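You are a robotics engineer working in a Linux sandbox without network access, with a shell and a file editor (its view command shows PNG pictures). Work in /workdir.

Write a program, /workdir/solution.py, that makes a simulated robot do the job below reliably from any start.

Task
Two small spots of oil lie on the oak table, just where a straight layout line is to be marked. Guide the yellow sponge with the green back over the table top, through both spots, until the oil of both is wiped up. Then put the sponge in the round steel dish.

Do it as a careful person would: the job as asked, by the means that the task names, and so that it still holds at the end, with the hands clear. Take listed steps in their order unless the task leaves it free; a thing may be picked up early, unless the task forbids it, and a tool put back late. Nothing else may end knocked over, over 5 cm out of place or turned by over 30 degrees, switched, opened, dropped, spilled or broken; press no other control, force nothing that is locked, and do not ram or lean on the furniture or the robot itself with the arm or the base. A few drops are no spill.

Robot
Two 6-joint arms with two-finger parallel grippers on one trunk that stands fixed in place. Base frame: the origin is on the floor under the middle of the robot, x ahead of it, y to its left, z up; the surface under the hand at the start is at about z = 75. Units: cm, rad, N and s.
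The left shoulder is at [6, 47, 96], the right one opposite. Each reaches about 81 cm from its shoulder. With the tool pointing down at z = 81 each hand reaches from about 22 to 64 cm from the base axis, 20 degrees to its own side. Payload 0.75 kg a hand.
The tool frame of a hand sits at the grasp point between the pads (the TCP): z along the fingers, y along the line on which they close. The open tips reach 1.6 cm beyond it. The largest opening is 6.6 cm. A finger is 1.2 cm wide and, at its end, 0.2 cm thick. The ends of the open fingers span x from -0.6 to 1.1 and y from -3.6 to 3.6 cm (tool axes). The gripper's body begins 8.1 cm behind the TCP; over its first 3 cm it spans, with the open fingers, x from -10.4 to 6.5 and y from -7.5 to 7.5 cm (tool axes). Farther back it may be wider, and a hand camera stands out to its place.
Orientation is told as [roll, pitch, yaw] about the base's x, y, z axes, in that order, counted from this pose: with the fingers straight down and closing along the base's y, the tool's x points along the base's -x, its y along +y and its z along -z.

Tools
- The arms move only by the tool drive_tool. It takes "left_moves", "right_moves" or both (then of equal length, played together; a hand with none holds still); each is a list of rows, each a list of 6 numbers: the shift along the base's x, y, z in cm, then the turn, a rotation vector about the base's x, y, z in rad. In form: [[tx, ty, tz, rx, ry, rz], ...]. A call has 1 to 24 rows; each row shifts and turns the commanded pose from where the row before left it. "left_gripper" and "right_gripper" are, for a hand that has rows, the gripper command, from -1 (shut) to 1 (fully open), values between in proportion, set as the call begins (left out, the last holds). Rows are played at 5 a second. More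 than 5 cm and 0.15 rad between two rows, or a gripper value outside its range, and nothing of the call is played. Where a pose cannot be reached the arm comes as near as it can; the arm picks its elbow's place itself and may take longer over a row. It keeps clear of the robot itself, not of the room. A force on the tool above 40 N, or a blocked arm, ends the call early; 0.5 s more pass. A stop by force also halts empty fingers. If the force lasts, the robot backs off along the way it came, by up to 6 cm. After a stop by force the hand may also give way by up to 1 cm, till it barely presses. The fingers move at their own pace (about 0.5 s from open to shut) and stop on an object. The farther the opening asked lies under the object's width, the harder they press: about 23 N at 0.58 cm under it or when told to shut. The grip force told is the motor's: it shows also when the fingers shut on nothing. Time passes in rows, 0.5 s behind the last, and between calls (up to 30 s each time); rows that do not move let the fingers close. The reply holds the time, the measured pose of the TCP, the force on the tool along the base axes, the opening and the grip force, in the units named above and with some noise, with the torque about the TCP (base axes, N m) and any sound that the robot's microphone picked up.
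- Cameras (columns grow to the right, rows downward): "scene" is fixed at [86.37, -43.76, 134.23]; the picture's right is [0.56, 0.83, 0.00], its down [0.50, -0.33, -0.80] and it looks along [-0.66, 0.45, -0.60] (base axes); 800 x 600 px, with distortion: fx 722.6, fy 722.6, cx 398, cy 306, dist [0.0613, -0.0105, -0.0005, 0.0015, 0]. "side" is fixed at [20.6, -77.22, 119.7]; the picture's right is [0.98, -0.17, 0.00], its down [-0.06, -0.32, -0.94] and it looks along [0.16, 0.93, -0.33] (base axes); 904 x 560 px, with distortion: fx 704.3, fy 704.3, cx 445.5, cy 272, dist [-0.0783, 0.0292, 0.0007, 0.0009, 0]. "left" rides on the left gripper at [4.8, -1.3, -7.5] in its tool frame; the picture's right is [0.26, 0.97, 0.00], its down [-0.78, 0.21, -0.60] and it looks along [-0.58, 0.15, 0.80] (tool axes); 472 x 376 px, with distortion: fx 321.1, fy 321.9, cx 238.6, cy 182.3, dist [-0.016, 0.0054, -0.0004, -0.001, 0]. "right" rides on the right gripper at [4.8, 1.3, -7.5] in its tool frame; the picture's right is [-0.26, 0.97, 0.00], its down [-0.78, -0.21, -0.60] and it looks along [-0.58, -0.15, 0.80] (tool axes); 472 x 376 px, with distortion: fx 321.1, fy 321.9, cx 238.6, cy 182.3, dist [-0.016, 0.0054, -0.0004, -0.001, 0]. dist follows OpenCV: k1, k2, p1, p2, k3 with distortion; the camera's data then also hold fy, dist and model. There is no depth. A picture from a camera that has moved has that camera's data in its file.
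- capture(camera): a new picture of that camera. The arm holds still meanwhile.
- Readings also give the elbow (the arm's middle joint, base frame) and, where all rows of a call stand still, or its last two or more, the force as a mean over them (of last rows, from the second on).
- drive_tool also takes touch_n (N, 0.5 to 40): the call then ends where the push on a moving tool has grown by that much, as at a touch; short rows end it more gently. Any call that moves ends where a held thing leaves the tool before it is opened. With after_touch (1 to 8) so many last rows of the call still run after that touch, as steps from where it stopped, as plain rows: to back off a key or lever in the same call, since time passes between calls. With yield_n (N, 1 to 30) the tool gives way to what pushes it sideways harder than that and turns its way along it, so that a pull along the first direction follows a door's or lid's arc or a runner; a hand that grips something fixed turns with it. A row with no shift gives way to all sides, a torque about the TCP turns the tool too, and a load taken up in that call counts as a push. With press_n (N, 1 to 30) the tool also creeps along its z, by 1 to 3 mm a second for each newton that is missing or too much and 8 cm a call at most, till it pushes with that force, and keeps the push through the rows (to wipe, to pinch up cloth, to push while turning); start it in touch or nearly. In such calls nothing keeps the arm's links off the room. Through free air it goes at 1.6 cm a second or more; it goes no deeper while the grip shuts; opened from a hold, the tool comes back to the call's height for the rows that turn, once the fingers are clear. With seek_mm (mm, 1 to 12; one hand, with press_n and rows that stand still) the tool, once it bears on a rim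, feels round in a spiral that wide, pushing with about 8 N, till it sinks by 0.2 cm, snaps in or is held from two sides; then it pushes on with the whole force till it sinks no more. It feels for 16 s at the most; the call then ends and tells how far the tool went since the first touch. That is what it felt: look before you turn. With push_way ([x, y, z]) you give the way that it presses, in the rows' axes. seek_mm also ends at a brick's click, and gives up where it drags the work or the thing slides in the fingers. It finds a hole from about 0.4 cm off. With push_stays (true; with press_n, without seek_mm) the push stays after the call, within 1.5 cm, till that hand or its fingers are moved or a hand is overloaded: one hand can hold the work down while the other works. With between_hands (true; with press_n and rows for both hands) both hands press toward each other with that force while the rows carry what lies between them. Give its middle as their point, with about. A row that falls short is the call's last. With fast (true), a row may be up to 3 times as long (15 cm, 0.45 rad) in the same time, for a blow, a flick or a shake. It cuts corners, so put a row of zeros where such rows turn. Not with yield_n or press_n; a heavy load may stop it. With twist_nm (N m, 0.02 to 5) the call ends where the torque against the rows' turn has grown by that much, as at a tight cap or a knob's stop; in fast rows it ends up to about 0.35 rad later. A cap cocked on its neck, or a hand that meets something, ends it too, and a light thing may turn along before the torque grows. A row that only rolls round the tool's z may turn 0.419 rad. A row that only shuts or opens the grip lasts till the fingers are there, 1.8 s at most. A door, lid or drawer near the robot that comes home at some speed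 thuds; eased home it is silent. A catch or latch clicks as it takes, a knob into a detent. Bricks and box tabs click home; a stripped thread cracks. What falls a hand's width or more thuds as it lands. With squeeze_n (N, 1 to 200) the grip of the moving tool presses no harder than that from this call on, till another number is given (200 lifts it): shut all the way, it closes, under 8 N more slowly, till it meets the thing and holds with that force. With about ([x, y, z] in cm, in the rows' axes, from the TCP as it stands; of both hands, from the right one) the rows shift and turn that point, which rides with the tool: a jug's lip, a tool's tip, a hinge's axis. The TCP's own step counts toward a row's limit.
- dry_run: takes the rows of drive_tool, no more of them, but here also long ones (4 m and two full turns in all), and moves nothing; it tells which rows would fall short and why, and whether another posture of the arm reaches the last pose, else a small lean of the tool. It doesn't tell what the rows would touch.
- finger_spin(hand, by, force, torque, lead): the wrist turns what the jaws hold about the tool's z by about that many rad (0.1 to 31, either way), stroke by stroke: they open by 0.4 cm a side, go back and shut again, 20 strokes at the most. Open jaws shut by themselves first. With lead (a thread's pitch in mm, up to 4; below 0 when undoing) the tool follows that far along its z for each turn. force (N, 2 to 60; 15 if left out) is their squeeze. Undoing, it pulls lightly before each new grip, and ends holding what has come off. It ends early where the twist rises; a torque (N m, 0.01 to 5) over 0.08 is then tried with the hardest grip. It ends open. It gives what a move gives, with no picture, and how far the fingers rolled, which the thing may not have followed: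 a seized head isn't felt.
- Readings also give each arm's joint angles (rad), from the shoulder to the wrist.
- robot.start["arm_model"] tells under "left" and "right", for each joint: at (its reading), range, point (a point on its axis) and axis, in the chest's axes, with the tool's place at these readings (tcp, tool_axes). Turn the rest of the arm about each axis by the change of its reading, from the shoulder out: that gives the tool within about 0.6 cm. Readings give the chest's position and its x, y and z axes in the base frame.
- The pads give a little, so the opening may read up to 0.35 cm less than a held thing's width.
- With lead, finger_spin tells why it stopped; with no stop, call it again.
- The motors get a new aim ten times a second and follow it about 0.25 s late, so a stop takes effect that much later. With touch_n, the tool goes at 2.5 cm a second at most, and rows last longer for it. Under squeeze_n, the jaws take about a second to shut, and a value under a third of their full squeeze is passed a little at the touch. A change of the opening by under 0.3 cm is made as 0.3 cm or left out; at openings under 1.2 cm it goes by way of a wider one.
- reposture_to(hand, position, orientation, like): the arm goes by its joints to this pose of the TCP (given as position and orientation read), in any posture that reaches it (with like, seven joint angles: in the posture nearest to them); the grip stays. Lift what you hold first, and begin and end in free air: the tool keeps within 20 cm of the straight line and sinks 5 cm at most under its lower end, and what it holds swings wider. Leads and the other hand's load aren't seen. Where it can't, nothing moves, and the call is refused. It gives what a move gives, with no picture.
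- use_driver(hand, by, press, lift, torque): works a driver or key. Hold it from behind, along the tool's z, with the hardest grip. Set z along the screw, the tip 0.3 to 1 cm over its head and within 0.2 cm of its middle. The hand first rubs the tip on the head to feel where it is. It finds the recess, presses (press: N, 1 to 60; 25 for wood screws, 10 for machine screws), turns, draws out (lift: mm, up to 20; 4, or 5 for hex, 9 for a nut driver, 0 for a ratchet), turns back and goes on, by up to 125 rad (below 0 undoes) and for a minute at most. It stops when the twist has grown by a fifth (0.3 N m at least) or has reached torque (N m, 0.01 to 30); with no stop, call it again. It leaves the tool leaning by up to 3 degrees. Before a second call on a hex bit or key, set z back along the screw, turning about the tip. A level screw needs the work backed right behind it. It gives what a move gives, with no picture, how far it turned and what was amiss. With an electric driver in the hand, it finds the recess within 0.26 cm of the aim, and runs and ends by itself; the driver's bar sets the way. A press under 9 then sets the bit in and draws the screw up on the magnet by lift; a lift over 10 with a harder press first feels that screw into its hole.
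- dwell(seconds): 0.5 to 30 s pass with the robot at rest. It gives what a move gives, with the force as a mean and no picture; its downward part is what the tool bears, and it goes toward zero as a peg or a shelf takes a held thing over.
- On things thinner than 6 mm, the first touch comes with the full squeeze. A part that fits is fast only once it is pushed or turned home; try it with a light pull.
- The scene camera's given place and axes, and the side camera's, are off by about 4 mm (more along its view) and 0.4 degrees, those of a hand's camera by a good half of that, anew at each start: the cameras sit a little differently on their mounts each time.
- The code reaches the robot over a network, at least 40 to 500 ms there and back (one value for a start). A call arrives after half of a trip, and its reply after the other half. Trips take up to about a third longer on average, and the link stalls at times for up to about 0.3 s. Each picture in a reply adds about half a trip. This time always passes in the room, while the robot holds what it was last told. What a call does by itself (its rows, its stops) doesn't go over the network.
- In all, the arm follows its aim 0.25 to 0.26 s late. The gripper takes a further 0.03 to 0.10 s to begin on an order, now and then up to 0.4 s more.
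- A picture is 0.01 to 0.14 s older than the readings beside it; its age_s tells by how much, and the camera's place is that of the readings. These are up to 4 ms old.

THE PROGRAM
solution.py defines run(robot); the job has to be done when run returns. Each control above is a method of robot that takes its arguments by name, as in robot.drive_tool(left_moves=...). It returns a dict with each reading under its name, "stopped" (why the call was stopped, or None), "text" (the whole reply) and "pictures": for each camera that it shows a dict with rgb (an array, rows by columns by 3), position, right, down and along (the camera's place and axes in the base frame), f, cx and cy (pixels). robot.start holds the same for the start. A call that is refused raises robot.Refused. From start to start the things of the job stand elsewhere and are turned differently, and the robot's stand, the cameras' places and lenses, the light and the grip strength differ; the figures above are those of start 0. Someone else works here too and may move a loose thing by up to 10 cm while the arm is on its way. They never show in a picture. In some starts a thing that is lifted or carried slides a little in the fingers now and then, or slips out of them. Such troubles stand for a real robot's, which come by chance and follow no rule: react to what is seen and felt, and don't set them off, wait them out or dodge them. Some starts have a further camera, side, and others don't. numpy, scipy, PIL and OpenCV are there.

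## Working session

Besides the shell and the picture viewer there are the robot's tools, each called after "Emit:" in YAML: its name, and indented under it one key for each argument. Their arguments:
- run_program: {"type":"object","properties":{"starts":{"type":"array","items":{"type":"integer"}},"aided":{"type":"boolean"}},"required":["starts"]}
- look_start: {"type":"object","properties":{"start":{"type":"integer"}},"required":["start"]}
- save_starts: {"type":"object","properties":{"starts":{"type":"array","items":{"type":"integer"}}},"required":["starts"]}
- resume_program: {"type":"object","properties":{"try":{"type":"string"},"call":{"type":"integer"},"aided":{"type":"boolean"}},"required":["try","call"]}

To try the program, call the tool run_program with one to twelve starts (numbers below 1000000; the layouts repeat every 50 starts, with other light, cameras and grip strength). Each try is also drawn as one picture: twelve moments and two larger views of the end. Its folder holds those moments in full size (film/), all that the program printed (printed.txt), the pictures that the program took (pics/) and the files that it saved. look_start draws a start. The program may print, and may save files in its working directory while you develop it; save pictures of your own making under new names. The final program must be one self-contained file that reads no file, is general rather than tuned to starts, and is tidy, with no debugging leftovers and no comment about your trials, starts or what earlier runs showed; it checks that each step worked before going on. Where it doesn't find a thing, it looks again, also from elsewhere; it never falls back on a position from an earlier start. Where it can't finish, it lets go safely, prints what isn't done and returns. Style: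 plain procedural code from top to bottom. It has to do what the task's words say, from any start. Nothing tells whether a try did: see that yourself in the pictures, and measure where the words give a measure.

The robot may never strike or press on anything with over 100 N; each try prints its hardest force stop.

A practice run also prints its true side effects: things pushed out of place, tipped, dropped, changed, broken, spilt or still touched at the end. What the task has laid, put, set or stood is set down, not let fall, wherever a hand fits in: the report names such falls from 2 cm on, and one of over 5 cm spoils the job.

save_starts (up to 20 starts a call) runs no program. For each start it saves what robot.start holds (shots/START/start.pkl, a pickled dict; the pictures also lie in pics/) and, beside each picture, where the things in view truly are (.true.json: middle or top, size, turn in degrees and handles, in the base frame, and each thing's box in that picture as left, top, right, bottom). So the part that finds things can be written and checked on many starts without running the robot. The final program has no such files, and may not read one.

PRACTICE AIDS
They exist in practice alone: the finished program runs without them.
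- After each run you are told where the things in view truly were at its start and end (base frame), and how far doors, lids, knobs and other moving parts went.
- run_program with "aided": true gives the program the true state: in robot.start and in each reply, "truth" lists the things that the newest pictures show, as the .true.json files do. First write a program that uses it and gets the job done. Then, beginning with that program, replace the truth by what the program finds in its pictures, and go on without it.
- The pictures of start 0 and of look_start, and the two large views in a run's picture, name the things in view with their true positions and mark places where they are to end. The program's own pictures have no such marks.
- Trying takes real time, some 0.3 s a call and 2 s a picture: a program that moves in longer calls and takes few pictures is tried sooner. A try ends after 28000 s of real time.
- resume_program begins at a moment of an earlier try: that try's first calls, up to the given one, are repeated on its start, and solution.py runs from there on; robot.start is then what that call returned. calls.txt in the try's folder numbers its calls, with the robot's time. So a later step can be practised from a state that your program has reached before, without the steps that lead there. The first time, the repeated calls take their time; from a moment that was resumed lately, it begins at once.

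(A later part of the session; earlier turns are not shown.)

Emit:
run_program:
  starts: [2038,2034,51092,52143,53196,54247,55298,56341,57394,58404,59457,60511]

```text
start 2038: the program ran to its end; ended at 264 s after 167 calls; force stops 1, the hardest at 40 N; side effects: none; picture: runs/041_start2038/film.png
truly, at the start (base frame, cm): sponge middle [33.4, 17.5, 76.6]; parts dish top [44.6, -11.8, 76.4], turned -92.0 degrees; steel parts dish middle [44.6, -11.8, 77.1], turned -92.0 degrees; hex key middle [44.5, 24.0, 75.2], turned -86.0 degrees; green practice cube middle [44.3, 34.7, 76.8], turned -88.0 degrees; blue practice cube middle [44.3, 38.5, 76.8], turned -90.0 degrees; black practice cube middle [48.1, 38.5, 76.8], turned -89.0 degrees; cube tray middle [46.2, 38.5, 75.8], turned -90.0 degrees; red practice cube middle [44.3, 42.3, 76.8], turned -92.0 degrees; yellow practice cube middle [48.1, 42.3, 76.8], turned -91.0 degrees; yellow box stop release knob middle [63.5, 39.7, 87.4], turned to -0.0 degrees (shut 0.0, open 40.0)
truly, at the end (base frame, cm): sponge middle [45.2, -11.4, 78.0]; parts dish top [44.6, -11.8, 76.4], turned -92.0 degrees; turntable power switch middle [25.2, -65.0, 82.3], turned to 0.0 degrees (shut 0.0, open 60.0); red practice cube middle [44.3, 42.3, 76.8], turned -92.0 degrees; blue practice cube middle [44.3, 38.5, 76.8], turned -90.0 degrees; green practice cube middle [44.3, 34.7, 76.8], turned -88.0 degrees; yellow practice cube middle [48.1, 42.3, 76.8], turned -91.0 degrees; black practice cube middle [48.1, 38.5, 76.8], turned -89.0 degrees; cube tray middle [46.2, 38.5, 75.8], turned -90.0 degrees; thumb screw middle [47.5, 49.8, 76.4], turned -90.0 degrees; thumb screw middle [47.5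, 53.4, 76.4], turned -90.0 degrees; turntable mode switch middle [25.2, -70.5, 82.3], turned to 0.0 degrees (shut 0.0, open 60.0); yellow box stop release knob middle [63.5, 39.7, 87.4], turned to -0.0 degrees (shut 0.0, open 40.0); hex key middle [44.5, 24.0, 75.2], turned -86.0 degrees; turntable speed switch middle [25.2, -76.0, 82.3], turned to 0.0 degrees (shut 0.0, open 60.0); turntable disc middle [39.5, -76.0, 82.2], turned to 0.0 degrees (shut 0.0, open 360.0)
truly, parts that move: yellow box stop release knob turns from 0 (shut) to 40 (open) degrees: -0 at the start, -0 to -0 on the way, -0 at the end; turntable power switch turns from 0 (shut) to 60 (open) degrees: 0 at the start, 0 to 0 on the way, 0 at the end; turntable mode switch turns from 0 (shut) to 60 (open) degrees: 0 at the start, 0 to 0 on the way, 0 at the end; turntable speed switch turns from 0 (shut) to 60 (open) degrees: 0 at the start, 0 to 0 on the way, 0 at the end; turntable disc turns from 0 (shut) to 360 (open) degrees: 0 at the start, 0 to 0 on the way, 0 at the end; turntable reset button slides from 0 (shut) to 3 (open) mm: -0 at the start, -0 to -0 on the way, -0 at the end; laptop enter key slides from 0 (shut) to 1 (open) mm: -0 at the start, -0 to -0 on the way, -0 at the end; laptop lid turns from 0 (shut) to 113 (open) degrees: 113.1 at the start, 113.1 to 113.1 on the way, 113.1 at the end
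Done.
sponge [32.3 16.8 78.2] left y-0.6 t0.00 s40 oh4.7 grasp [1.2 0.6] slide6.4 LETGO True | sponge [31.3  3.7 78.2] right y2.1 t0.40 s53 oh9.4 grasp [0.8 1. ] STOP(101s stopped in row 6 (right hand): the force w3.9) WIPE False slide6.7 slide6.1 LETGO True | sponge [ 58.3 -32.2  78.2] right y0.3 t0.40 s47 oh5.2 grasp [0.6 1.4] oh4.0 oil58 oh4.0 oil54 film0.011 oh4.1 slide5.2 LETGO True | sponge [ 44.6 -12.2  79.6] flat

start 2034: the program ran to its end; ended at 557 s after 328 calls; force stops 0; side effects: sponge was laid on the spill, not wiped over it; picture: runs/041_start2034/film.png
truly, at the start (base frame, cm): sponge middle [36.7, 17.1, 76.6]; parts dish top [50.6, -15.0, 76.4], turned -95.0 degrees; hex key middle [49.5, 24.0, 75.2], turned -86.0 degrees; green practice cube middle [49.3, 34.7, 76.8], turned -88.0 degrees; steel parts dish middle [50.6, -15.0, 77.1], turned -95.0 degrees; blue practice cube middle [49.3, 38.5, 76.8], turned -90.0 degrees; cube tray middle [51.2, 38.5, 75.8], turned -90.0 degrees; black practice cube middle [53.1, 38.5, 76.8], turned -89.0 degrees; red practice cube middle [49.3, 42.3, 76.8], turned -92.0 degrees; yellow practice cube middle [53.1, 42.3, 76.8], turned -91.0 degrees
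truly, at the end (base frame, cm): sponge middle [32.2, 2.6, 76.6]; parts dish top [50.6, -15.0, 76.4], turned -95.0 degrees; turntable power switch middle [30.2, -65.0, 82.3], turned to 0.0 degrees (shut 0.0, open 60.0); red practice cube middle [49.3, 42.3, 76.8], turned -92.0 degrees; blue practice cube middle [49.3, 38.5, 76.8], turned -90.0 degrees; turntable mode switch middle [30.2, -70.5, 82.3], turned to 0.0 degrees (shut 0.0, open 60.0); green practice cube middle [49.3, 34.7, 76.8], turned -88.0 degrees; yellow practice cube middle [53.1, 42.3, 76.8], turned -91.0 degrees; cube tray middle [51.2, 38.5, 75.8], turned -90.0 degrees; black practice cube middle [53.1, 38.5, 76.8], turned -89.0 degrees; thumb screw middle [52.5, 49.8, 76.4], turned -90.0 degrees; thumb screw middle [52.5, 53.4, 76.4], turned -90.0 degrees; thumb screw middle [52.5, 57.0, 76.4], turned -90.0 degrees; hex key middle [49.5, 24.0, 75.2], turned -86.0 degrees; turntable disc middle [44.5, -76.0, 82.2], turned to 0.0 degrees (shut 0.0, open 360.0); yellow box stop release knob middle [68.5, 39.7, 87.4], turned to -0.0 degrees (shut 0.0, open 40.0)
truly, parts that move: yellow box stop release knob turns from 0 (shut) to 40 (open) degrees: -0 at the start, -0 to -0 on the way, -0 at the end; yellow box stop button slides from 0 (shut) to 5 (open) mm: -0 at the start, -0 to -0 on the way, -0 at the end; turntable power switch turns from 0 (shut) to 60 (open) degrees: 0 at the start, 0 to 0 on the way, 0 at the end; turntable mode switch turns from 0 (shut) to 60 (open) degrees: 0 at the start, 0 to 0 on the way, 0 at the end; turntable disc turns from 0 (shut) to 360 (open) degrees: 0 at the start, 0 to 0 on the way, 0 at the end
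Not done: the sponge is not in the dish and the oil is not all wiped up.
sponge [36.8 17.6 78.2] left y0.8 t0.00 s43 STOP(38s stopped in row 2 (left hand): the held t w3.6) oh4.5 grasp [-0.2 -0.7] slide6.4 LETGO True | sponge [30.8  5.3 78.2] right y2.1 t0.40 s54 grasp FAILED slide6.7 LETGO True | sponge [31.2  4.9 78.2] right y2.0 t0.40 s53 grasp FAILED LETGO True | sponge [31.1  4.8 78.2] right y2.0 t0.40 s53 grasp FAILED SHAKE SHAKE SHAKE SHAKE LETGO True | sponge [31.1  4.6 78.2] right y1.9 t0.40 s52 grasp FAILED LETGO True | sponge [31.   4.5 78.2] right y1.9 t0.40 s52 grasp FAILED LETGO True | sponge [30.9  4.3 78.2] right y1.9 t0.40 s52 grasp FAILED SHAKE LETGO True | sponge [30.8  4.2 78.2] right y1.8 t0.40 s51 grasp FAILED LETGO True | sponge [30.7  4.  78.2] right y1.9 t0.40 s51 grasp FAILED LETGO True | sponge [30.7  3.7 78.2] right y1.8 t0.40 s51 grasp FAILED slide7.5 LETGO True | sponge [30.8  2.9 78.2] right y1.7 t0.40 s49 grasp FAILED SHAKE SHAKE SHAKE SHAKE LETGO True | sponge [31.7  3.1 78.2] right y1.7 t0.40 s50 grasp FAILED LETGO True | sponge [32.2  3.2 78.2]

start 51092: the program ran to its end; ended at 202 s after 143 calls; force stops 0; side effects: none; picture: runs/041_start51092/film.png
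truly, at the start (base frame, cm): sponge middle [46.5, 13.3, 76.6]; parts dish top [50.1, -8.8, 76.4], turned -180.0 degrees; hex key middle [49.5, 24.0, 75.2], turned -86.0 degrees; steel parts dish middle [50.1, -8.8, 77.1], turned -180.0 degrees; green practice cube middle [49.3, 34.7, 76.8], turned -88.0 degrees; blue practice cube middle [49.3, 38.5, 76.8], turned -90.0 degrees; cube tray middle [51.2, 38.5, 75.8], turned -90.0 degrees; black practice cube middle [53.1, 38.5, 76.8], turned -89.0 degrees; red practice cube middle [49.3, 42.3, 76.8], turned -92.0 degrees; yellow practice cube middle [53.1, 42.3, 76.8], turned -91.0 degrees
truly, at the end (base frame, cm): sponge middle [49.2, -9.9, 78.0]; parts dish top [49.8, -9.1, 76.4], turned -179.0 degrees; turntable power switch middle [30.2, -65.0, 82.3], turned to 0.0 degrees (shut 0.0, open 60.0); red practice cube middle [49.3, 42.3, 76.8], turned -92.0 degrees; blue practice cube middle [49.3, 38.5, 76.8], turned -90.0 degrees; green practice cube middle [49.3, 34.7, 76.8], turned -88.0 degrees; turntable mode switch middle [30.2, -70.5, 82.3], turned to 0.0 degrees (shut 0.0, open 60.0); yellow practice cube middle [53.1, 42.3, 76.8], turned -91.0 degrees; cube tray middle [51.2, 38.5, 75.8], turned -90.0 degrees; black practice cube middle [53.1, 38.5, 76.8], turned -89.0 degrees; thumb screw middle [52.5, 49.8, 76.4], turned -90.0 degrees; turntable speed switch middle [30.2, -76.0, 82.3], turned to 0.0 degrees (shut 0.0, open 60.0); hex key middle [49.5, 24.0, 75.2], turned -86.0 degrees; turntable disc middle [44.5, -76.0, 82.2], turned to 0.0 degrees (shut 0.0, open 360.0); yellow stop box middle [68.5, 40.4, 82.3], turned -90.0 degrees; turntable reset button middle [30.2, -81.5, 81.7], slid to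 -0.0 (shut 0.0, open 0.3)
truly, parts that move: yellow box stop release knob turns from 0 (shut) to 40 (open) degrees: -0 at the start, -0 to -0 on the way, -0 at the end; turntable power switch turns from 0 (shut) to 60 (open) degrees: 0 at the start, 0 to 0 on the way, 0 at the end; turntable mode switch turns from 0 (shut) to 60 (open) degrees: 0 at the start, 0 to 0 on the way, 0 at the end; turntable speed switch turns from 0 (shut) to 60 (open) degrees: 0 at the start, 0 to 0 on the way, 0 at the end; turntable disc turns from 0 (shut) to 360 (open) degrees: 0 at the start, 0 to 0 on the way, 0 at the end; turntable reset button slides from 0 (shut) to 3 (open) mm: -0 at the start, -0 to -0 on the way, -0 at the end; laptop power key slides from 0 (shut) to 1 (open) mm: -0 at the start, -0 to -0 on the way, -0 at the end
Done.
sponge [46.6 13.3 78.2] left y-2.1 t0.00 s53 STOP(26s stopped in row 2 (left hand): the held t w3.6) oh4.3 grasp [-0.2 -0.3] slide6.3 LETGO True | sponge [31.1  4.3 78.2] right y2.1 t0.40 s53 STOP(72s stopped in row 2 (right hand): the held  w3.7) oh3.6 grasp [-0.5  0.1] oh5.2 oil0 oh5.0 oil0 film0.014 oh5.2 slide5.0 STOP(151s stopped in row 2 (right hand): the held  w3.9) STOP(151s stopped in row 2 (right hand): the held  w3.6) slide2.5 SHAKE LETGO True | sponge [ 48.5 -12.   79.6] slide5.8 slide3.5 LETGO True | PUSHED sponge [49.3 -9.9 79.6] flat

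start 52143: the program ran to its end; ended at 191 s after 125 calls; force stops 0; side effects: none; picture: runs/041_start52143/film.png
truly, at the start (base frame, cm): sponge middle [39.3, 25.1, 76.6]; parts dish top [52.0, -5.0, 76.4], turned -90.0 degrees; hex key middle [49.5, 29.0, 75.2], turned -86.0 degrees; green practice cube middle [49.3, 39.7, 76.8], turned -88.0 degrees; steel parts dish middle [52.0, -5.0, 77.1], turned -90.0 degrees; blue practice cube middle [49.3, 43.5, 76.8], turned -90.0 degrees; black practice cube middle [53.1, 43.5, 76.8], turned -89.0 degrees; cube tray middle [51.2, 43.5, 75.8], turned -90.0 degrees; red practice cube middle [49.3, 47.3, 76.8], turned -92.0 degrees; yellow practice cube middle [53.1, 47.3, 76.8], turned -91.0 degrees; yellow box stop release knob middle [68.5, 44.7, 87.4], turned to -0.0 degrees (shut 0.0, open 40.0); yellow box stop button middle [68.5, 44.7, 86.2], slid to -0.0 (shut 0.0, open 0.5)
truly, at the end (base frame, cm): sponge middle [52.6, -4.5, 78.0]; parts dish top [52.0, -5.0, 76.4], turned -90.0 degrees; turntable power switch middle [30.2, -60.0, 82.3], turned to 0.0 degrees (shut 0.0, open 60.0); turntable mode switch middle [30.2, -65.5, 82.3], turned to 0.0 degrees (shut 0.0, open 60.0); blue practice cube middle [49.3, 43.5, 76.8], turned -90.0 degrees; red practice cube middle [49.3, 47.3, 76.8], turned -92.0 degrees; green practice cube middle [49.3, 39.7, 76.8], turned -88.0 degrees; cube tray middle [51.2, 43.5, 75.8], turned -90.0 degrees; black practice cube middle [53.1, 43.5, 76.8], turned -89.0 degrees; yellow practice cube middle [53.1, 47.3, 76.8], turned -91.0 degrees; hex key middle [49.5, 29.0, 75.2], turned -86.0 degrees; thumb screw middle [52.5, 54.8, 76.4],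 turned -90.0 degrees; thumb screw middle [52.5, 58.4, 76.4], turned -90.0 degrees; turntable disc middle [44.5, -71.0, 82.2], turned to 0.0 degrees (shut 0.0, open 360.0); thumb screw middle [52.5, 62.0, 76.4], turned -90.0 degrees; yellow box stop release knob middle [68.5, 44.7, 87.4], turned to -0.0 degrees (shut 0.0, open 40.0)
truly, parts that move: yellow box stop release knob turns from 0 (shut) to 40 (open) degrees: -0 at the start, -0 to -0 on the way, -0 at the end; yellow box stop button slides from 0 (shut) to 5 (open) mm: -0 at the start, -0 to -0 on the way, -0 at the end; turntable power switch turns from 0 (shut) to 60 (open) degrees: 0 at the start, 0 to 0 on the way, 0 at the end; turntable mode switch turns from 0 (shut) to 60 (open) degrees: 0 at the start, 0 to 0 on the way, 0 at the end; turntable disc turns from 0 (shut) to 360 (open) degrees: 0 at the start, 0 to 0 on the way, 0 at the end
Done.
sponge [39.3 24.8 78.2] left y-0.6 t0.00 s40 STOP(28s stopped in row 3 (left hand): the held t w3.7) STOP(29s stopped in row 1 (left hand): the held t w3.8) oh4.7 grasp [0.1 0.8] slide6.3 STOP(51s stopped in row 1 (left hand): the held t w3.7) slide4.9 LETGO True | sponge [30.5  8.9 78.2] right y2.0 t0.40 s56 STOP(95s stopped in row 3 (right hand): the held  w3.7) oh4.7 grasp [0.2 0. ] oh4.1 oil0 oh4.1 oil0 film0.015 oh4.0 slide5.4 LETGO True | sponge [52.4 -4.8 79.6] flat

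start 53196: the program ran to its end; ended at 180 s after 118 calls; force stops 0; side effects: none; picture: runs/041_start53196/film.png
truly, at the start (base frame, cm): sponge middle [43.2, 2.9, 76.6]; parts dish top [57.0, -15.0, 76.4], turned -90.0 degrees; steel parts dish middle [57.0, -15.0, 77.1], turned -90.0 degrees; hex key middle [54.5, 19.0, 75.2], turned -86.0 degrees
truly, at the end (base frame, cm): sponge middle [57.8, -14.8, 78.0]; parts dish top [57.0, -15.0, 76.4], turned -90.0 degrees; turntable power switch middle [35.2, -70.0, 82.3], turned to 0.0 degrees (shut 0.0, open 60.0); turntable mode switch middle [35.2, -75.5, 82.3], turned to 0.0 degrees (shut 0.0, open 60.0); green practice cube middle [54.3, 29.7, 76.8], turned -88.0 degrees; cube tray middle [56.2, 33.5, 75.8], turned -90.0 degrees; turntable speed switch middle [35.2, -81.0, 82.3], turned to 0.0 degrees (shut 0.0, open 60.0); hex key middle [54.5, 19.0, 75.2], turned -86.0 degrees
truly, parts that move: turntable power switch turns from 0 (shut) to 60 (open) degrees: 0 at the start, 0 to 0 on the way, 0 at the end; turntable mode switch turns from 0 (shut) to 60 (open) degrees: 0 at the start, 0 to 0 on the way, 0 at the end; turntable speed switch turns from 0 (shut) to 60 (open) degrees: 0 at the start, 0 to 0 on the way, 0 at the end; yellow box stop release knob turns from 0 (shut) to 40 (open) degrees: -0 at the start, -0 to -0 on the way, -0 at the end
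Done.
sponge [42.6  3.5 78.2] left y0.1 t0.00 s57 STOP(26s stopped in row 2 (left hand): the held t w3.6) oh4.5 grasp [ 0.6 -0.6] slide6.4 LETGO True | sponge [31.7  2.  78.2] right y2.1 t0.40 s52 STOP(77s stopped in row 3 (right hand): the held  w3.7) oh4.8 grasp [ 0.8 -1.1] STOP(81s stopped in row 6 (right hand): the held  w3.8) STOP(97s stopped in row 5 (right hand): the held  w3.8) STOP(102s stopped in row 21 (right hand): the held w3.7) STOP(109s stopped in row 17 (right hand): the held w3.7) oh3.8 oil0 STOP(126s stopped in row 11 (right hand): the held w3.8) STOP(131s stopped in row 20 (right hand): the held w3.8) STOP(141s stopped in row 4 (right hand): the held  w3.8) oh3.9 oil0 film0.011 oh3.8 slide5.5 LETGO True | sponge [ 57.4 -14.2  79.6] flat

start 54247: the program ran to its end; ended at 177 s after 112 calls; force stops 0; side effects: none; picture: runs/041_start54247/film.png
truly, at the start (base frame, cm): sponge middle [40.9, 13.3, 76.6]; parts dish top [49.9, -6.7, 76.4], turned 91.0 degrees; hex key middle [49.5, 24.0, 75.2], turned -86.0 degrees; steel parts dish middle [49.9, -6.7, 77.1], turned 91.0 degrees; green practice cube middle [49.3, 34.7, 76.8], turned -88.0 degrees; blue practice cube middle [49.3, 38.5, 76.8], turned -90.0 degrees; black practice cube middle [53.1, 38.5, 76.8], turned -89.0 degrees; cube tray middle [51.2, 38.5, 75.8], turned -90.0 degrees; red practice cube middle [49.3, 42.3, 76.8], turned -92.0 degrees; yellow practice cube middle [53.1, 42.3, 76.8], turned -91.0 degrees
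truly, at the end (base frame, cm): sponge middle [50.1, -6.1, 78.0]; parts dish top [49.9, -6.7, 76.4], turned 91.0 degrees; red practice cube middle [49.3, 42.3, 76.8], turned -92.0 degrees; blue practice cube middle [49.3, 38.5, 76.8], turned -90.0 degrees; green practice cube middle [49.3, 34.7, 76.8], turned -88.0 degrees; yellow practice cube middle [53.1, 42.3, 76.8], turned -91.0 degrees; cube tray middle [51.2, 38.5, 75.8], turned -90.0 degrees; black practice cube middle [53.1, 38.5, 76.8], turned -89.0 degrees; thumb screw middle [52.5, 49.8, 76.4], turned -90.0 degrees; thumb screw middle [52.5, 53.4, 76.4], turned -90.0 degrees; thumb screw middle [52.5, 57.0, 76.4], turned -90.0 degrees; hex key middle [49.5, 24.0, 75.2], turned -86.0 degrees; turntable disc middle [44.5, -76.0, 82.2], turned to 0.0 degrees (shut 0.0, open 360.0); yellow box stop release knob middle [68.5, 39.7, 87.4], turned to -0.0 degrees (shut 0.0, open 40.0); yellow box stop button middle [68.5, 39.7, 86.2], slid to -0.0 (shut 0.0, open 0.5); yellow stop box middle [68.5, 40.4, 82.3], turned -90.0 degrees
truly, parts that move: yellow box stop release knob turns from 0 (shut) to 40 (open) degrees: -0 at the start, -0 to -0 on the way, -0 at the end; yellow box stop button slides from 0 (shut) to 5 (open) mm: -0 at the start, -0 to -0 on the way, -0 at the end; turntable disc turns from 0 (shut) to 360 (open) degrees: 0 at the start, 0 to 0 on the way, 0 at the end
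Done.
sponge [41.6 12.9 78.2] left y0.5 t0.00 s49 oh4.3 grasp [-0.7  0.3] slide6.6 LETGO True | sponge [30.9  3.2 78.2] right y2.1 t0.40 s52 oh4.5 grasp [-1.   0.5] oh3.2 oil0 oh3.1 oil0 film0.014 oh3.0 slide5.4 LETGO True | sponge [51.  -6.4 79.6] flat

start 55298: the program ran to its end; ended at 209 s after 126 calls; force stops 0; side effects: none; picture: runs/041_start55298/film.png
truly, at the start (base frame, cm): sponge middle [39.3, 10.3, 76.6]; parts dish top [50.9, -12.3, 76.4], turned -81.0 degrees; hex key middle [49.5, 24.0, 75.2], turned -86.0 degrees; steel parts dish middle [50.9, -12.3, 77.1], turned -81.0 degrees; green practice cube middle [49.3, 34.7, 76.8], turned -88.0 degrees
truly, at the end (base frame, cm): sponge middle [51.2, -11.9, 78.0]; parts dish top [50.9, -12.3, 76.4], turned -80.0 degrees; turntable power switch middle [30.2, -65.0, 82.3], turned to 0.0 degrees (shut 0.0, open 60.0); red practice cube middle [49.3, 42.3, 76.8], turned -92.0 degrees; blue practice cube middle [49.3, 38.5, 76.8], turned -90.0 degrees; green practice cube middle [49.3, 34.7, 76.8], turned -88.0 degrees; yellow practice cube middle [53.1, 42.3, 76.8], turned -91.0 degrees; cube tray middle [51.2, 38.5, 75.8], turned -90.0 degrees; turntable mode switch middle [30.2, -70.5, 82.3], turned to 0.0 degrees (shut 0.0, open 60.0); black practice cube middle [53.1, 38.5, 76.8], turned -89.0 degrees; thumb screw middle [52.5, 49.8, 76.4], turned -90.0 degrees; thumb screw middle [52.5, 53.4, 76.4], turned -90.0 degrees; thumb screw middle [52.5, 57.0, 76.4], turned -90.0 degrees; hex key middle [49.5, 24.0, 75.2], turned -86.0 degrees; turntable speed switch middle [30.2, -76.0, 82.3], turned to 0.0 degrees (shut 0.0, open 60.0); yellow box stop release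 knob middle [68.5, 39.7, 87.4], turned to -0.0 degrees (shut 0.0, open 40.0)
truly, parts that move: yellow box stop release knob turns from 0 (shut) to 40 (open) degrees: -0 at the start, -0 to -0 on the way, -0 at the end; turntable power switch turns from 0 (shut) to 60 (open) degrees: 0 at the start, 0 to 0 on the way, 0 at the end; turntable mode switch turns from 0 (shut) to 60 (open) degrees: 0 at the start, 0 to 0 on the way, 0 at the end; turntable speed switch turns from 0 (shut) to 60 (open) degrees: 0 at the start, 0 to 0 on the way, 0 at the end; turntable disc turns from 0 (shut) to 360 (open) degrees: 0 at the start, 0 to 0 on the way, 0 at the end
Done.
sponge [39.   9.8 78.2] left y-0.5 t0.00 s50 STOP(33s stopped in row 2 (left hand): the held t w3.6) oh5.1 grasp [0.4 0.5] slide6.5 LETGO True | sponge [30.8  4.2 78.2] right y2.1 t0.40 s53 STOP(90s stopped in row 3 (right hand): the held  w3.0) oh5.7 grasp [0.1 0.5] oh3.9 oil0 oh4.2 oil0 film0.028 oh4.3 oil0 film0.010 oh4.1 slide5.3 LETGO True | sponge [ 50.8 -12.3  79.6] flat

start 56341: the program ran to its end; ended at 337 s after 186 calls; force stops 0; side effects: none; picture: runs/041_start56341/film.png
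truly, at the start (base frame, cm): sponge middle [38.2, 16.2, 76.6]; parts dish top [51.2, -9.8, 76.4], turned 179.0 degrees; steel parts dish middle [51.2, -9.8, 77.1], turned 179.0 degrees; hex key middle [49.5, 29.0, 75.2], turned -86.0 degrees
truly, at the end (base frame, cm): sponge middle [51.5, -9.3, 78.0]; parts dish top [51.2, -9.8, 76.4], turned 179.0 degrees; turntable power switch middle [30.2, -60.0, 82.3], turned to 0.0 degrees (shut 0.0, open 60.0); blue practice cube middle [49.3, 43.5, 76.8], turned -90.0 degrees; red practice cube middle [49.3, 47.3, 76.8], turned -92.0 degrees; green practice cube middle [49.3, 39.7, 76.8], turned -88.0 degrees; cube tray middle [51.2, 43.5, 75.8], turned -90.0 degrees; black practice cube middle [53.1, 43.5, 76.8], turned -89.0 degrees; yellow practice cube middle [53.1, 47.3, 76.8], turned -91.0 degrees; thumb screw middle [52.5, 54.8, 76.4], turned -90.0 degrees; hex key middle [49.5, 29.0, 75.2], turned -86.0 degrees; thumb screw middle [52.5, 58.4, 76.4], turned -90.0 degrees; turntable disc middle [44.5, -71.0, 82.2], turned to 0.0 degrees (shut 0.0, open 360.0); thumb screw middle [52.5, 62.0, 76.4], turned -90.0 degrees; yellow box stop release knob middle [68.5, 44.7, 87.4], turned to -0.0 degrees (shut 0.0, open 40.0); yellow box stop button middle [68.5, 44.7, 86.2], slid to -0.0 (shut 0.0, open 0.5)
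truly, parts that move: yellow box stop release knob turns from 0 (shut) to 40 (open) degrees: -0 at the start, -0 to -0 on the way, -0 at the end; yellow box stop button slides from 0 (shut) to 5 (open) mm: -0 at the start, -0 to -0 on the way, -0 at the end; turntable power switch turns from 0 (shut) to 60 (open) degrees: 0 at the start, 0 to 0 on the way, 0 at the end; turntable disc turns from 0 (shut) to 360 (open) degrees: 0 at the start, 0 to 0 on the way, 0 at the end
Done.
sponge [39.1 16.4 78.2] left y-1.5 t0.00 s45 STOP(38s stopped in row 3 (left hand): the held t w3.7) oh4.6 grasp [-1.7 -1.4] slide6.3 STOP(65s stopped in row 2 (left hand): the held t w3.9) slide5.0 slide4.4 LETGO True | sponge [28.9 12.2 78.2] left y-1.1 t0.00 s42 STOP(133s stopped in row 4 (left hand): the held t w3.7) oh5.0 grasp [-2.5 -1.6] slide6.2 STOP(157s stopped in row 2 (left hand): the held t w3.6) slide3.6 STOP(174s stopped in row 2 (left hand): the held t w3.9) slide2.7 LETGO True | sponge [30.2  7.9 78.2] right y2.0 t0.40 s55 STOP(224s stopped in row 2 (right hand): the held  w3.6) oh4.7 grasp [-1.1 -0.6] oh3.8 oil0 oh3.8 oil0 film0.011 oh3.8 slide5.3 LETGO True | sponge [52.2 -8.9 79.6] flat

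start 57394: the program ran to its end; ended at 193 s after 124 calls; force stops 0; side effects: none; picture: runs/041_start57394/film.png
truly, at the start (base frame, cm): sponge middle [45.6, 5.6, 76.6]; parts dish top [52.0, -15.0, 76.4], turned -90.0 degrees; hex key middle [49.5, 19.0, 75.2], turned -86.0 degrees; steel parts dish middle [52.0, -15.0, 77.1], turned -90.0 degrees; green practice cube middle [49.3, 29.7, 76.8], turned -88.0 degrees; blue practice cube middle [49.3, 33.5, 76.8], turned -90.0 degrees; cube tray middle [51.2, 33.5, 75.8], turned -90.0 degrees; black practice cube middle [53.1, 33.5, 76.8], turned -89.0 degrees; red practice cube middle [49.3, 37.3, 76.8], turned -92.0 degrees; yellow practice cube middle [53.1, 37.3, 76.8], turned -91.0 degrees; turntable power switch middle [30.2, -70.0, 82.3], turned to 0.0 degrees (shut 0.0, open 60.0)
truly, at the end (base frame, cm): sponge middle [52.7, -15.0, 78.0]; parts dish top [52.0, -15.0, 76.4], turned -90.0 degrees; red practice cube middle [49.3, 37.3, 76.8], turned -92.0 degrees; turntable power switch middle [30.2, -70.0, 82.3], turned to 0.0 degrees (shut 0.0, open 60.0); blue practice cube middle [49.3, 33.5, 76.8], turned -90.0 degrees; thumb screw middle [52.5, 44.8, 76.4], turned -90.0 degrees; green practice cube middle [49.3, 29.7, 76.8], turned -88.0 degrees; yellow practice cube middle [53.1, 37.3, 76.8], turned -91.0 degrees; thumb screw middle [52.5, 48.4, 76.4], turned -90.0 degrees; cube tray middle [51.2, 33.5, 75.8], turned -90.0 degrees; thumb screw middle [52.5, 52.0, 76.4], turned -90.0 degrees; black practice cube middle [53.1, 33.5, 76.8], turned -89.0 degrees; turntable mode switch middle [30.2, -75.5, 82.3], turned to 0.0 degrees (shut 0.0, open 60.0);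 hex key middle [49.5, 19.0, 75.2], turned -86.0 degrees; yellow box stop release knob middle [68.5, 34.7, 87.4], turned to -0.0 degrees (shut 0.0, open 40.0); turntable speed switch middle [30.2, -81.0, 82.3], turned to 0.0 degrees (shut 0.0, open 60.0)
truly, parts that move: turntable power switch turns from 0 (shut) to 60 (open) degrees: 0 at the start, 0 to 0 on the way, 0 at the end; yellow box stop release knob turns from 0 (shut) to 40 (open) degrees: -0 at the start, -0 to -0 on the way, -0 at the end; turntable mode switch turns from 0 (shut) to 60 (open) degrees: 0 at the start, 0 to 0 on the way, 0 at the end; turntable speed switch turns from 0 (shut) to 60 (open) degrees: 0 at the start, 0 to 0 on the way, 0 at the end; turntable disc turns from 0 (shut) to 360 (open) degrees: 0 at the start, 0 to 0 on the way, 0 at the end; yellow box stop button slides from 0 (shut) to 5 (open) mm: -0 at the start, -0 to -0 on the way, -0 at the end
Done.
sponge [45.7  6.6 78.2] left y-2.0 t0.00 s57 STOP(28s stopped in row 2 (left hand): the held t w3.5) oh4.5 grasp [ 0.  -0.6] slide6.6 LETGO True | sponge [30.7  2.  78.2] right y2.1 t0.40 s51 STOP(80s stopped in row 2 (right hand): the held  w3.6) oh4.5 grasp [ 0.  -0.6] oh3.7 oil0 oh3.7 oil0 film0.026 oh3.7 oil0 film0.008 oh3.7 slide5.2 LETGO True | sponge [ 52.8 -14.2  79.6] flat

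start 58404: the program ran to its end; ended at 122 s after 83 calls; force stops 0; side effects: none; picture: runs/041_start58404/film.png
truly, at the start (base frame, cm): sponge middle [36.7, 1.9, 76.6]; parts dish top [46.3, -16.9, 76.4], turned -178.0 degrees; hex key middle [44.5, 19.0, 75.2], turned -86.0 degrees; steel parts dish middle [46.3, -16.9, 77.1], turned -178.0 degrees; green practice cube middle [44.3, 29.7, 76.8], turned -88.0 degrees; blue practice cube middle [44.3, 33.5, 76.8], turned -90.0 degrees
truly, at the end (base frame, cm): sponge middle [47.1, -16.5, 78.0]; parts dish top [46.3, -16.9, 76.4], turned -178.0 degrees; red practice cube middle [44.3, 37.3, 76.8], turned -92.0 degrees; blue practice cube middle [44.3, 33.5, 76.8], turned -90.0 degrees; thumb screw middle [47.5, 44.8, 76.4], turned -90.0 degrees; thumb screw middle [47.5, 48.4, 76.4], turned -90.0 degrees; yellow practice cube middle [48.1, 37.3, 76.8], turned -91.0 degrees; thumb screw middle [47.5, 52.0, 76.4], turned -90.0 degrees; green practice cube middle [44.3, 29.7, 76.8], turned -88.0 degrees; black practice cube middle [48.1, 33.5, 76.8], turned -89.0 degrees; cube tray middle [46.2, 33.5, 75.8], turned -90.0 degrees; yellow box stop release knob middle [63.5, 34.7, 87.4], turned to -0.0 degrees (shut 0.0, open 40.0); yellow box stop button middle [63.5, 34.7, 86.2], slid to -0.0 (shut 0.0, open 0.5); hex key middle [44.5, 19.0, 75.2], turned -86.0 degrees; steel parts dish middle [46.3, -16.9, 77.1], turned -178.0 degrees; yellow stop box middle [63.5, 35.4, 82.3], turned -90.0 degrees
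truly, parts that move: yellow box stop release knob turns from 0 (shut) to 40 (open) degrees: -0 at the start, -0 to -0 on the way, -0 at the end; yellow box stop button slides from 0 (shut) to 5 (open) mm: -0 at the start, -0 to -0 on the way, -0 at the end
Done.
sponge [36.3  1.1 78.2] right y-0.3 t0.40 s55 oh5.2 grasp [ 1.2 -0.2] oh4.0 oil0 oh4.1 oil0 film0.017 oh4.0 slide5.6 slide1.5 LETGO True | sponge [ 46.6 -16.9  79.6] flat

start 59457: the program ran to its end; ended at 198 s after 124 calls; force stops 0; side effects: none; picture: runs/041_start59457/film.png
truly, at the start (base frame, cm): sponge middle [45.0, 3.8, 76.6]; parts dish top [51.5, -23.3, 76.4], turned 92.0 degrees; hex key middle [49.5, 19.0, 75.2], turned -86.0 degrees; steel parts dish middle [51.5, -23.3, 77.1], turned 92.0 degrees; green practice cube middle [49.3, 29.7, 76.8], turned -88.0 degrees; turntable power switch middle [30.2, -70.0, 82.3], turned to 0.0 degrees (shut 0.0, open 60.0); blue practice cube middle [49.3, 33.5, 76.8], turned -90.0 degrees; cube tray middle [51.2, 33.5, 75.8], turned -90.0 degrees; black practice cube middle [53.1, 33.5, 76.8], turned -89.0 degrees; turntable mode switch middle [30.2, -75.5, 82.3], turned to 0.0 degrees (shut 0.0, open 60.0); red practice cube middle [49.3, 37.3, 76.8], turned -92.0 degrees; yellow practice cube middle [53.1, 37.3, 76.8], turned -91.0 degrees
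truly, at the end (base frame, cm): sponge middle [51.9, -22.6, 78.0]; parts dish top [51.5, -23.3, 76.4], turned 92.0 degrees; red practice cube middle [49.3, 37.3, 76.8], turned -92.0 degrees; turntable power switch middle [30.2, -70.0, 82.3], turned to 0.0 degrees (shut 0.0, open 60.0); blue practice cube middle [49.3, 33.5, 76.8], turned -90.0 degrees; thumb screw middle [52.5, 44.8, 76.4], turned -90.0 degrees; green practice cube middle [49.3, 29.7, 76.8], turned -88.0 degrees; yellow practice cube middle [53.1, 37.3, 76.8], turned -91.0 degrees; thumb screw middle [52.5, 48.4, 76.4], turned -90.0 degrees; thumb screw middle [52.5, 52.0, 76.4], turned -90.0 degrees; cube tray middle [51.2, 33.5, 75.8], turned -90.0 degrees; black practice cube middle [53.1, 33.5, 76.8], turned -89.0 degrees; turntable mode switch middle [30.2, -75.5, 82.3], turned to 0.0 degrees (shut 0.0, open 60.0); steel parts dish middle [51.5, -23.3, 77.1], turned 92.0 degrees; hex key middle [49.5, 19.0, 75.2], turned -86.0 degrees; yellow box stop release knob middle [68.5, 34.7, 87.4], turned to -0.0 degrees (shut 0.0, open 40.0)
truly, parts that move: turntable power switch turns from 0 (shut) to 60 (open) degrees: 0 at the start, 0 to 0 on the way, 0 at the end; turntable mode switch turns from 0 (shut) to 60 (open) degrees: 0 at the start, 0 to 0 on the way, 0 at the end; yellow box stop release knob turns from 0 (shut) to 40 (open) degrees: -0 at the start, -0 to -0 on the way, -0 at the end; turntable disc turns from 0 (shut) to 360 (open) degrees: 0 at the start, 0 to 0 on the way, 0 at the end; yellow box stop button slides from 0 (shut) to 5 (open) mm: -0 at the start, -0 to -0 on the way, -0 at the end
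Done.
sponge [44.2  4.2 78.2] left y-1.1 t0.35 s51 STOP(30s stopped in row 2 (left hand): the held t w3.7) oh5.2 grasp [ 0.6 -0.8] slide6.6 LETGO True | sponge [30.1  0.5 78.2] right y2.1 t0.40 s49 STOP(83s stopped in row 2 (right hand): the held  w3.9) oh4.9 grasp [ 1.2 -0.5] oh4.5 oil36 oh4.6 oil0 film0.036 oh4.4 oil0 film0.011 oh4.5 slide5.8 LETGO True | sponge [ 51.3 -22.4  79.6] flat

start 60511: the program ran to its end; ended at 168 s after 111 calls; force stops 0; side effects: none; picture: runs/041_start60511/film.png
truly, at the start (base frame, cm): sponge middle [34.5, 8.6, 76.6]; parts dish top [46.3, -15.0, 76.4], turned -4.0 degrees; steel parts dish middle [46.3, -15.0, 77.1], turned -4.0 degrees; hex key middle [44.5, 24.0, 75.2], turned -86.0 degrees; green practice cube middle [44.3, 34.7, 76.8], turned -88.0 degrees
truly, at the end (base frame, cm): sponge middle [47.0, -14.7, 78.0]; parts dish top [46.3, -15.0, 76.4], turned -4.0 degrees; red practice cube middle [44.3, 42.3, 76.8], turned -92.0 degrees; blue practice cube middle [44.3, 38.5, 76.8], turned -90.0 degrees; green practice cube middle [44.3, 34.7, 76.8], turned -88.0 degrees; yellow practice cube middle [48.1, 42.3, 76.8], turned -91.0 degrees; black practice cube middle [48.1, 38.5, 76.8], turned -89.0 degrees; cube tray middle [46.2, 38.5, 75.8], turned -90.0 degrees; hex key middle [44.5, 24.0, 75.2], turned -86.0 degrees; turntable disc middle [39.5, -76.0, 82.2], turned to 0.0 degrees (shut 0.0, open 360.0); steel parts dish middle [46.3, -15.0, 77.1], turned -4.0 degrees
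truly, parts that move: yellow box stop release knob turns from 0 (shut) to 40 (open) degrees: -0 at the start, -0 to -0 on the way, -0 at the end; turntable disc turns from 0 (shut) to 360 (open) degrees: 0 at the start, 0 to 0 on the way, 0 at the end
Done.
sponge [33.8  8.9 78.2] left y-1.3 t0.00 s47 oh4.6 grasp [ 1.1 -0.5] slide6.4 LETGO True | sponge [31.   5.9 78.2] right y2.1 t0.40 s55 oh3.6 grasp [ 0.8 -0.3] oh2.9 oil0 oh3.0 oil0 film0.013 oh2.5 slide5.7 LETGO True | sponge [ 46.5 -14.7  79.6] flat
```

```bash
cd /workdir && grep -n "mount" runs/041_start2034/log.txt | tr '\n' ' ' | cut -c1-1500; echo; awk '/GRASP True/{n++} n>=1' runs/041_start2034/log.txt | sed -n 18,100p | cut -c1-170
```

```text
2:mount left [-0.41, -0.06, 0.45] 4:mount right [0.0, 0.12, -0.28] 11:mount left [-0.45, -0.04, 0.48] 13:mount left [-0.43, -0.04, 0.45] 57:mount right [-0.02, 0.14, -0.29] 59:mount right [-0.04, 0.18, -0.3] 90:mount right [-0.01, 0.14, -0.32] 92:mount right [-0.03, 0.18, -0.32] 115:mount right [0.02, 0.17, -0.29] 117:mount right [-0.04, 0.18, -0.3] 149:mount right [-0.05, 0.14, -0.31] 151:mount right [-0.01, 0.18, -0.31] 174:mount right [-0.04, 0.19, -0.32] 176:mount right [-0.02, 0.17, -0.29] 199:mount right [0.01, 0.19, -0.3] 201:mount right [-0.01, 0.21, -0.29] 226:mount right [0.01, 0.12, -0.32] 228:mount right [0.01, 0.16, -0.32] 251:mount right [0.0, 0.2, -0.29] 253:mount right [0.01, 0.16, -0.31] 276:mount right [0.01, 0.17, -0.3] 278:mount right [0.01, 0.21, -0.3] 310:mount right [-0.03, 0.17, -0.3] 312:mount right [0.03, 0.16, -0.33] 349:mount right [-0.01, 0.16, -0.26] 351:mount right [0.0, 0.18, -0.3] 

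   sight [30.5  4.3 78.3] [-59.7  -1.4  -0.3] misfit 0.03 tips [-6.4 -3.3 -2.1] [-6.4  3.3 -2.1]
   l t 68.2 p [27.4  9.6 82. ] err [-0.2  0.4 -1.2] F [0.3, -0.1, -8.9] w 6.58 0.2
   sight [30.5  4.1 78.4] [-59.6  -0.6   0.2] misfit 0.03 tips [-6.6 -3.3  2.1] [-6.7  3.3  2.1]
LETGO True |
   l t 71.6 p [26.6 10.9 91.9] err [ 0.  -0.  -1.1] F [0.0, 0.4, -8.0] w 6.58 0.1
   l t 74.8 p [ 30.1  43.4 102. ] err [ 0.1 -0.6 -0. ] F [2.4, -1.9, -8.3] w 6.58 0.0
   rim [ 50.5 -14.5] 120
find_dish [ 50.5 -14.5]
sponge [30.8  5.3 78.2]
right y2.1 t0.40 s54
   r t 81.9 p [29.3  1.7 91.5] err [-0.1 -0.4 -0.2] F [-8.6, -15.4, -0.6] w 6.6 0.1
mount right [-0.02, 0.14, -0.29]
   r t 85.3 p [30.5  4.2 84.6] err [-0.1 -0.6 -0.2] F [-7.0, -12.4, 3.6] w 6.6 0.1
mount right [-0.04, 0.18, -0.3]
   sight [30.8  5.  78.1] [123.7  -1.   -2.3] misfit 0.02 tips [-0.5 -3.1  5.5] [-0.2  3.4  4.3]
   r t 90.0 p [29.6  4.6 82.3] err [ 0.1 -0.2  0.2] F [2.9, 4.1, 4.2] w 6.6 0.0
   sight [30.7  5.  78.2] [123.9  -1.1  -1.6] misfit 0.03 tips [ 0.5 -2.5  3.4] [0.5 3.8 1.7]
   r t 93.3 p [29.3  4.3 79.6] err [-0.5 -0.5 -0.2] F [-8.9, -14.9, 4.2] w 6.6 0.1
   sight [30.6  5.1 77.7] [123.1   1.6  -9.2] misfit 0.03 tips [ 0.4 -2.3  0.8] [0.2 4.3 0.2]
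   r t 96.1 p [29.9  4.6 78.2] err [-0.1 -0.5 -1.3] F [8.5, 15.3, -4.5] w 6.6 0.0
   sight [30.5  5.4 78.5] [125.1  -0.3   1.7] misfit 0.02 tips [-0.1 -2.7 -0.5] [-0.1  3.4 -3.1]
GRASP False 
grasp FAILED
   r t 98.7 p [29.9  4.5 78.2] err [-0.1 -0.6 -1.3] F [7.9, 12.3, -3.7] w 6.6 0.0
   sight [30.6  4.9 79.4] [124.7   2.6   0.3] misfit 0.02 tips [ 0.3 -2.8 -1.6] [ 0.2  3.4 -3.9]
   r t 101.7 p [29.7  4.8 79.5] err [-0.4 -0.4 -0.1] F [-9.9, -16.9, 2.6] w 6.6 0.1
   r t 103.7 p [30.5  3.7 79. ] err [-0.5 -0.5 -1.8] F [8.3, 17.0, -7.3] w 6.6 0.0
   r t 105.7 p [31.2  2.6 79.9] err [-0.4 -0.5 -1.9] F [8.8, 16.7, -8.2] w 6.6 0.1
   r t 107.5 p [31.9  1.5 80.1] err [-0.5 -0.5 -1.9] F [7.3, 13.1, -6.6] w 6.6 0.0
   r t 109.3 p [32.6  0.5 80. ] err [-0.6 -0.5 -1.9] F [10.7, 16.6, -7.0] w 6.6 0.0
   r t 111.1 p [33.3 -0.6 80. ] err [-0.6 -0.5 -1.9] F [11.6, 16.4, -5.8] w 6.6 0.0
   r t 112.7 p [33.7 -1.1 80.1] err [-0.6 -0.5 -1.8] F [10.7, 16.0, -6.6] w 6.6 0.1
slide6.7
   sight [30.7  4.  79.5] [122.    7.2   7.3] misfit 0.08 tips [-5.5 -3.4  0.8] [-6.1  2.9 -0.8]
   r t 115.9 p [33.6 -1.3 82.9] err [-0.7 -0.7 -2.2] F [0.6, 1.8, -9.2] w 6.6 0.1
   sight [30.8  4.8 77.7] [115.6  -5.1  -4. ] misfit 0.08 tips [-6.4 -3.5  3.6] [-7.2  2.9  2.2]
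LETGO True |
   r t 119.2 p [32.8 -2.6 90.9] err [-0.4 -0.3 -2.1] F [-1.1, 1.0, -9.1] w 6.6 0.2
   r t 124.0 p [ 29.8 -43.9 101.6] err [-0.2  0.1 -0.4] F [1.2, 2.1, -9.2] w 6.6 0.1
   rim [ 50.5 -14.5] 120
find_dish [ 50.5 -14.5]
sponge [31.2  4.9 78.2]
right y2.0 t0.40 s53
   r t 130.8 p [29.7  1.2 91.5] err [ 0.1 -0.5 -0.3] F [-8.9, -16.3, -2.1] w 6.6 0.1
mount right [-0.01, 0.14, -0.32]
   r t 134.3 p [30.8  3.8 84.5] err [-0.2 -0.6 -0.3] F [-8.0, -16.8, 2.5] w 6.6 0.0
mount right [-0.03, 0.18, -0.32]
   sight [31.1  4.6 78.2] [115.1  -1.3  -2.1] misfit 0.03 tips [-0.5 -3.1  5.3] [-0.2  3.4  4.1]
   r t 138.9 p [29.9  4.5 82.4] err [ 0.1 -0.2  0.2] F [1.4, 1.7, 4.0] w 6.6 0.1
   sight [31.1  4.6 78.3] [115.3  -1.8  -0.8] misfit 0.03 tips [ 0.6 -2.5  3.5] [0.7 3.8 1.7]
   r t 142.2 p [29.8  4.  79.8] err [-0.3 -0.5 -0.1] F [-9.6, -15.5, 1.8] w 6.6 0.1
   sight [31.   4.6 77.5] [114.7   3.2 -14.5] misfit 0.03 tips [ 0.2 -2.6  0.9] [0.2 4.  1. ]
   r t 145.4 p [30.1  4.2 78.4] err [ 0.  -0.4 -0.7] F [5.9, 8.8, -0.9] w 6.6 0.1
   sight [30.7  4.9 78.9] [117.8   4.    3.4] misfit 0.02 tips [-0.2 -2.8 -0.4] [-0.4  3.  -3.5]
GRASP False 
grasp FAILED
   r t 148.0 p [30.   4.1 78.4] err [-0.  -0.4 -0.8] F [4.1, 8.3, -0.6] w 6.6 0.1
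   sight [30.7  4.9 78.8] [117.4   3.    1.9] misfit 0.01 tips [-0.2 -2.7 -0.3] [-0.4  3.1 -3.4]
   r t 151.2 p [29.9  3.7 81.2] err [-0.2 -0.8 -2.2] F [3.6, 5.6, -8.0] w 6.6 0.0
   r t 152.8 p [29.8  3.7 81.8] err [-0.3 -0.9 -2.3] F [0.6, 1.5, -7.9] w 6.6 0.1
   sight [30.9  4.8 78.3] [114.2  -2.   -1.2] misfit 0.05 tips [-0.4 -2.2  3.5] [-0.5  3.7  0.6]
LETGO True |
   r t 156.0 p [29.2  2.4 91. ] err [ 0.  -0.4 -2. ] F [2.6, 4.7, -7.4] w 6.6 0.1
   r t 160.6 p [ 29.8 -43.9 101.9] err [-0.2  0.1 -0.1] F [-4.3, 1.1, -8.5] w 6.6 0.0
   rim [ 50.5 -14.5] 120
find_dish [ 50.5 -14.5]
sponge [31.1  4.8 78.2]
right y2.0 t0.40 s53
   r t 167.5 p [29.5  1.3 91.6] err [-0.1 -0.3 -0.2] F [-8.0, -14.7, -1.1] w 6.6 0.1
mount right [0.02, 0.17, -0.29]
   r t 170.9 p [30.7  3.7 84.5] err [-0.2 -0.6 -0.3] F [-7.7, -15.3, 2.8] w 6.6 0.1
mount right [-0.04, 0.18, -0.3]
   sight [31.1  4.5 78.2] [114.2  -1.3  -2.1] misfit 0.03 tips [-0.5 -3.1  5.3] [-0.3  3.4  4.1]
   r t 175.5 p [29.9  4.5 82.6] err [ 0.1 -0.1  0.3] F [2.8, 3.1, 5.8] w 6.6 0.1
   sight [31.   4.5 78.3] [114.4  -1.3  -1.4] misfit 0.03 tips [ 0.6 -2.6  3.7] [0.6 3.8 1.9]
   r t 179.0 p [29.7  4.2 79.8] err [-0.4 -0.2  0.1] F [-3.0, -3.1, 5.4] w 6.6 0.1
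   sight [30.9  4.6 77.6] [113.9   1.3 -12.7] misfit 0.03 tips [ 0.4 -2.6  1. ] [0.3 4.  0.8]
   r t 182.1 p [30.1  4.1 78.3] err [-0.  -0.4 -0.7] F [5.9, 11.9, 0.4] w 6.6 0.1
   sight [30.7  4.8 78.9] [116.9   3.8   3.5] misfit 0.01 tips [-0.2 -2.8 -0.6] [-0.4  3.2 -3.5]
GRASP False 
grasp FAILED
   r t 184.7 p [30.   4.  78.3] err [-0.1 -0.4 -0.7] F [5.3, 9.4, -0.5] w 6.6 0.0
   sight [30.8  4.9 78.5] [115.8   2.    0.9] misfit 0.02 tips [-0.3 -2.6 -0.3] [-0.4  3.4 -3.1]
```

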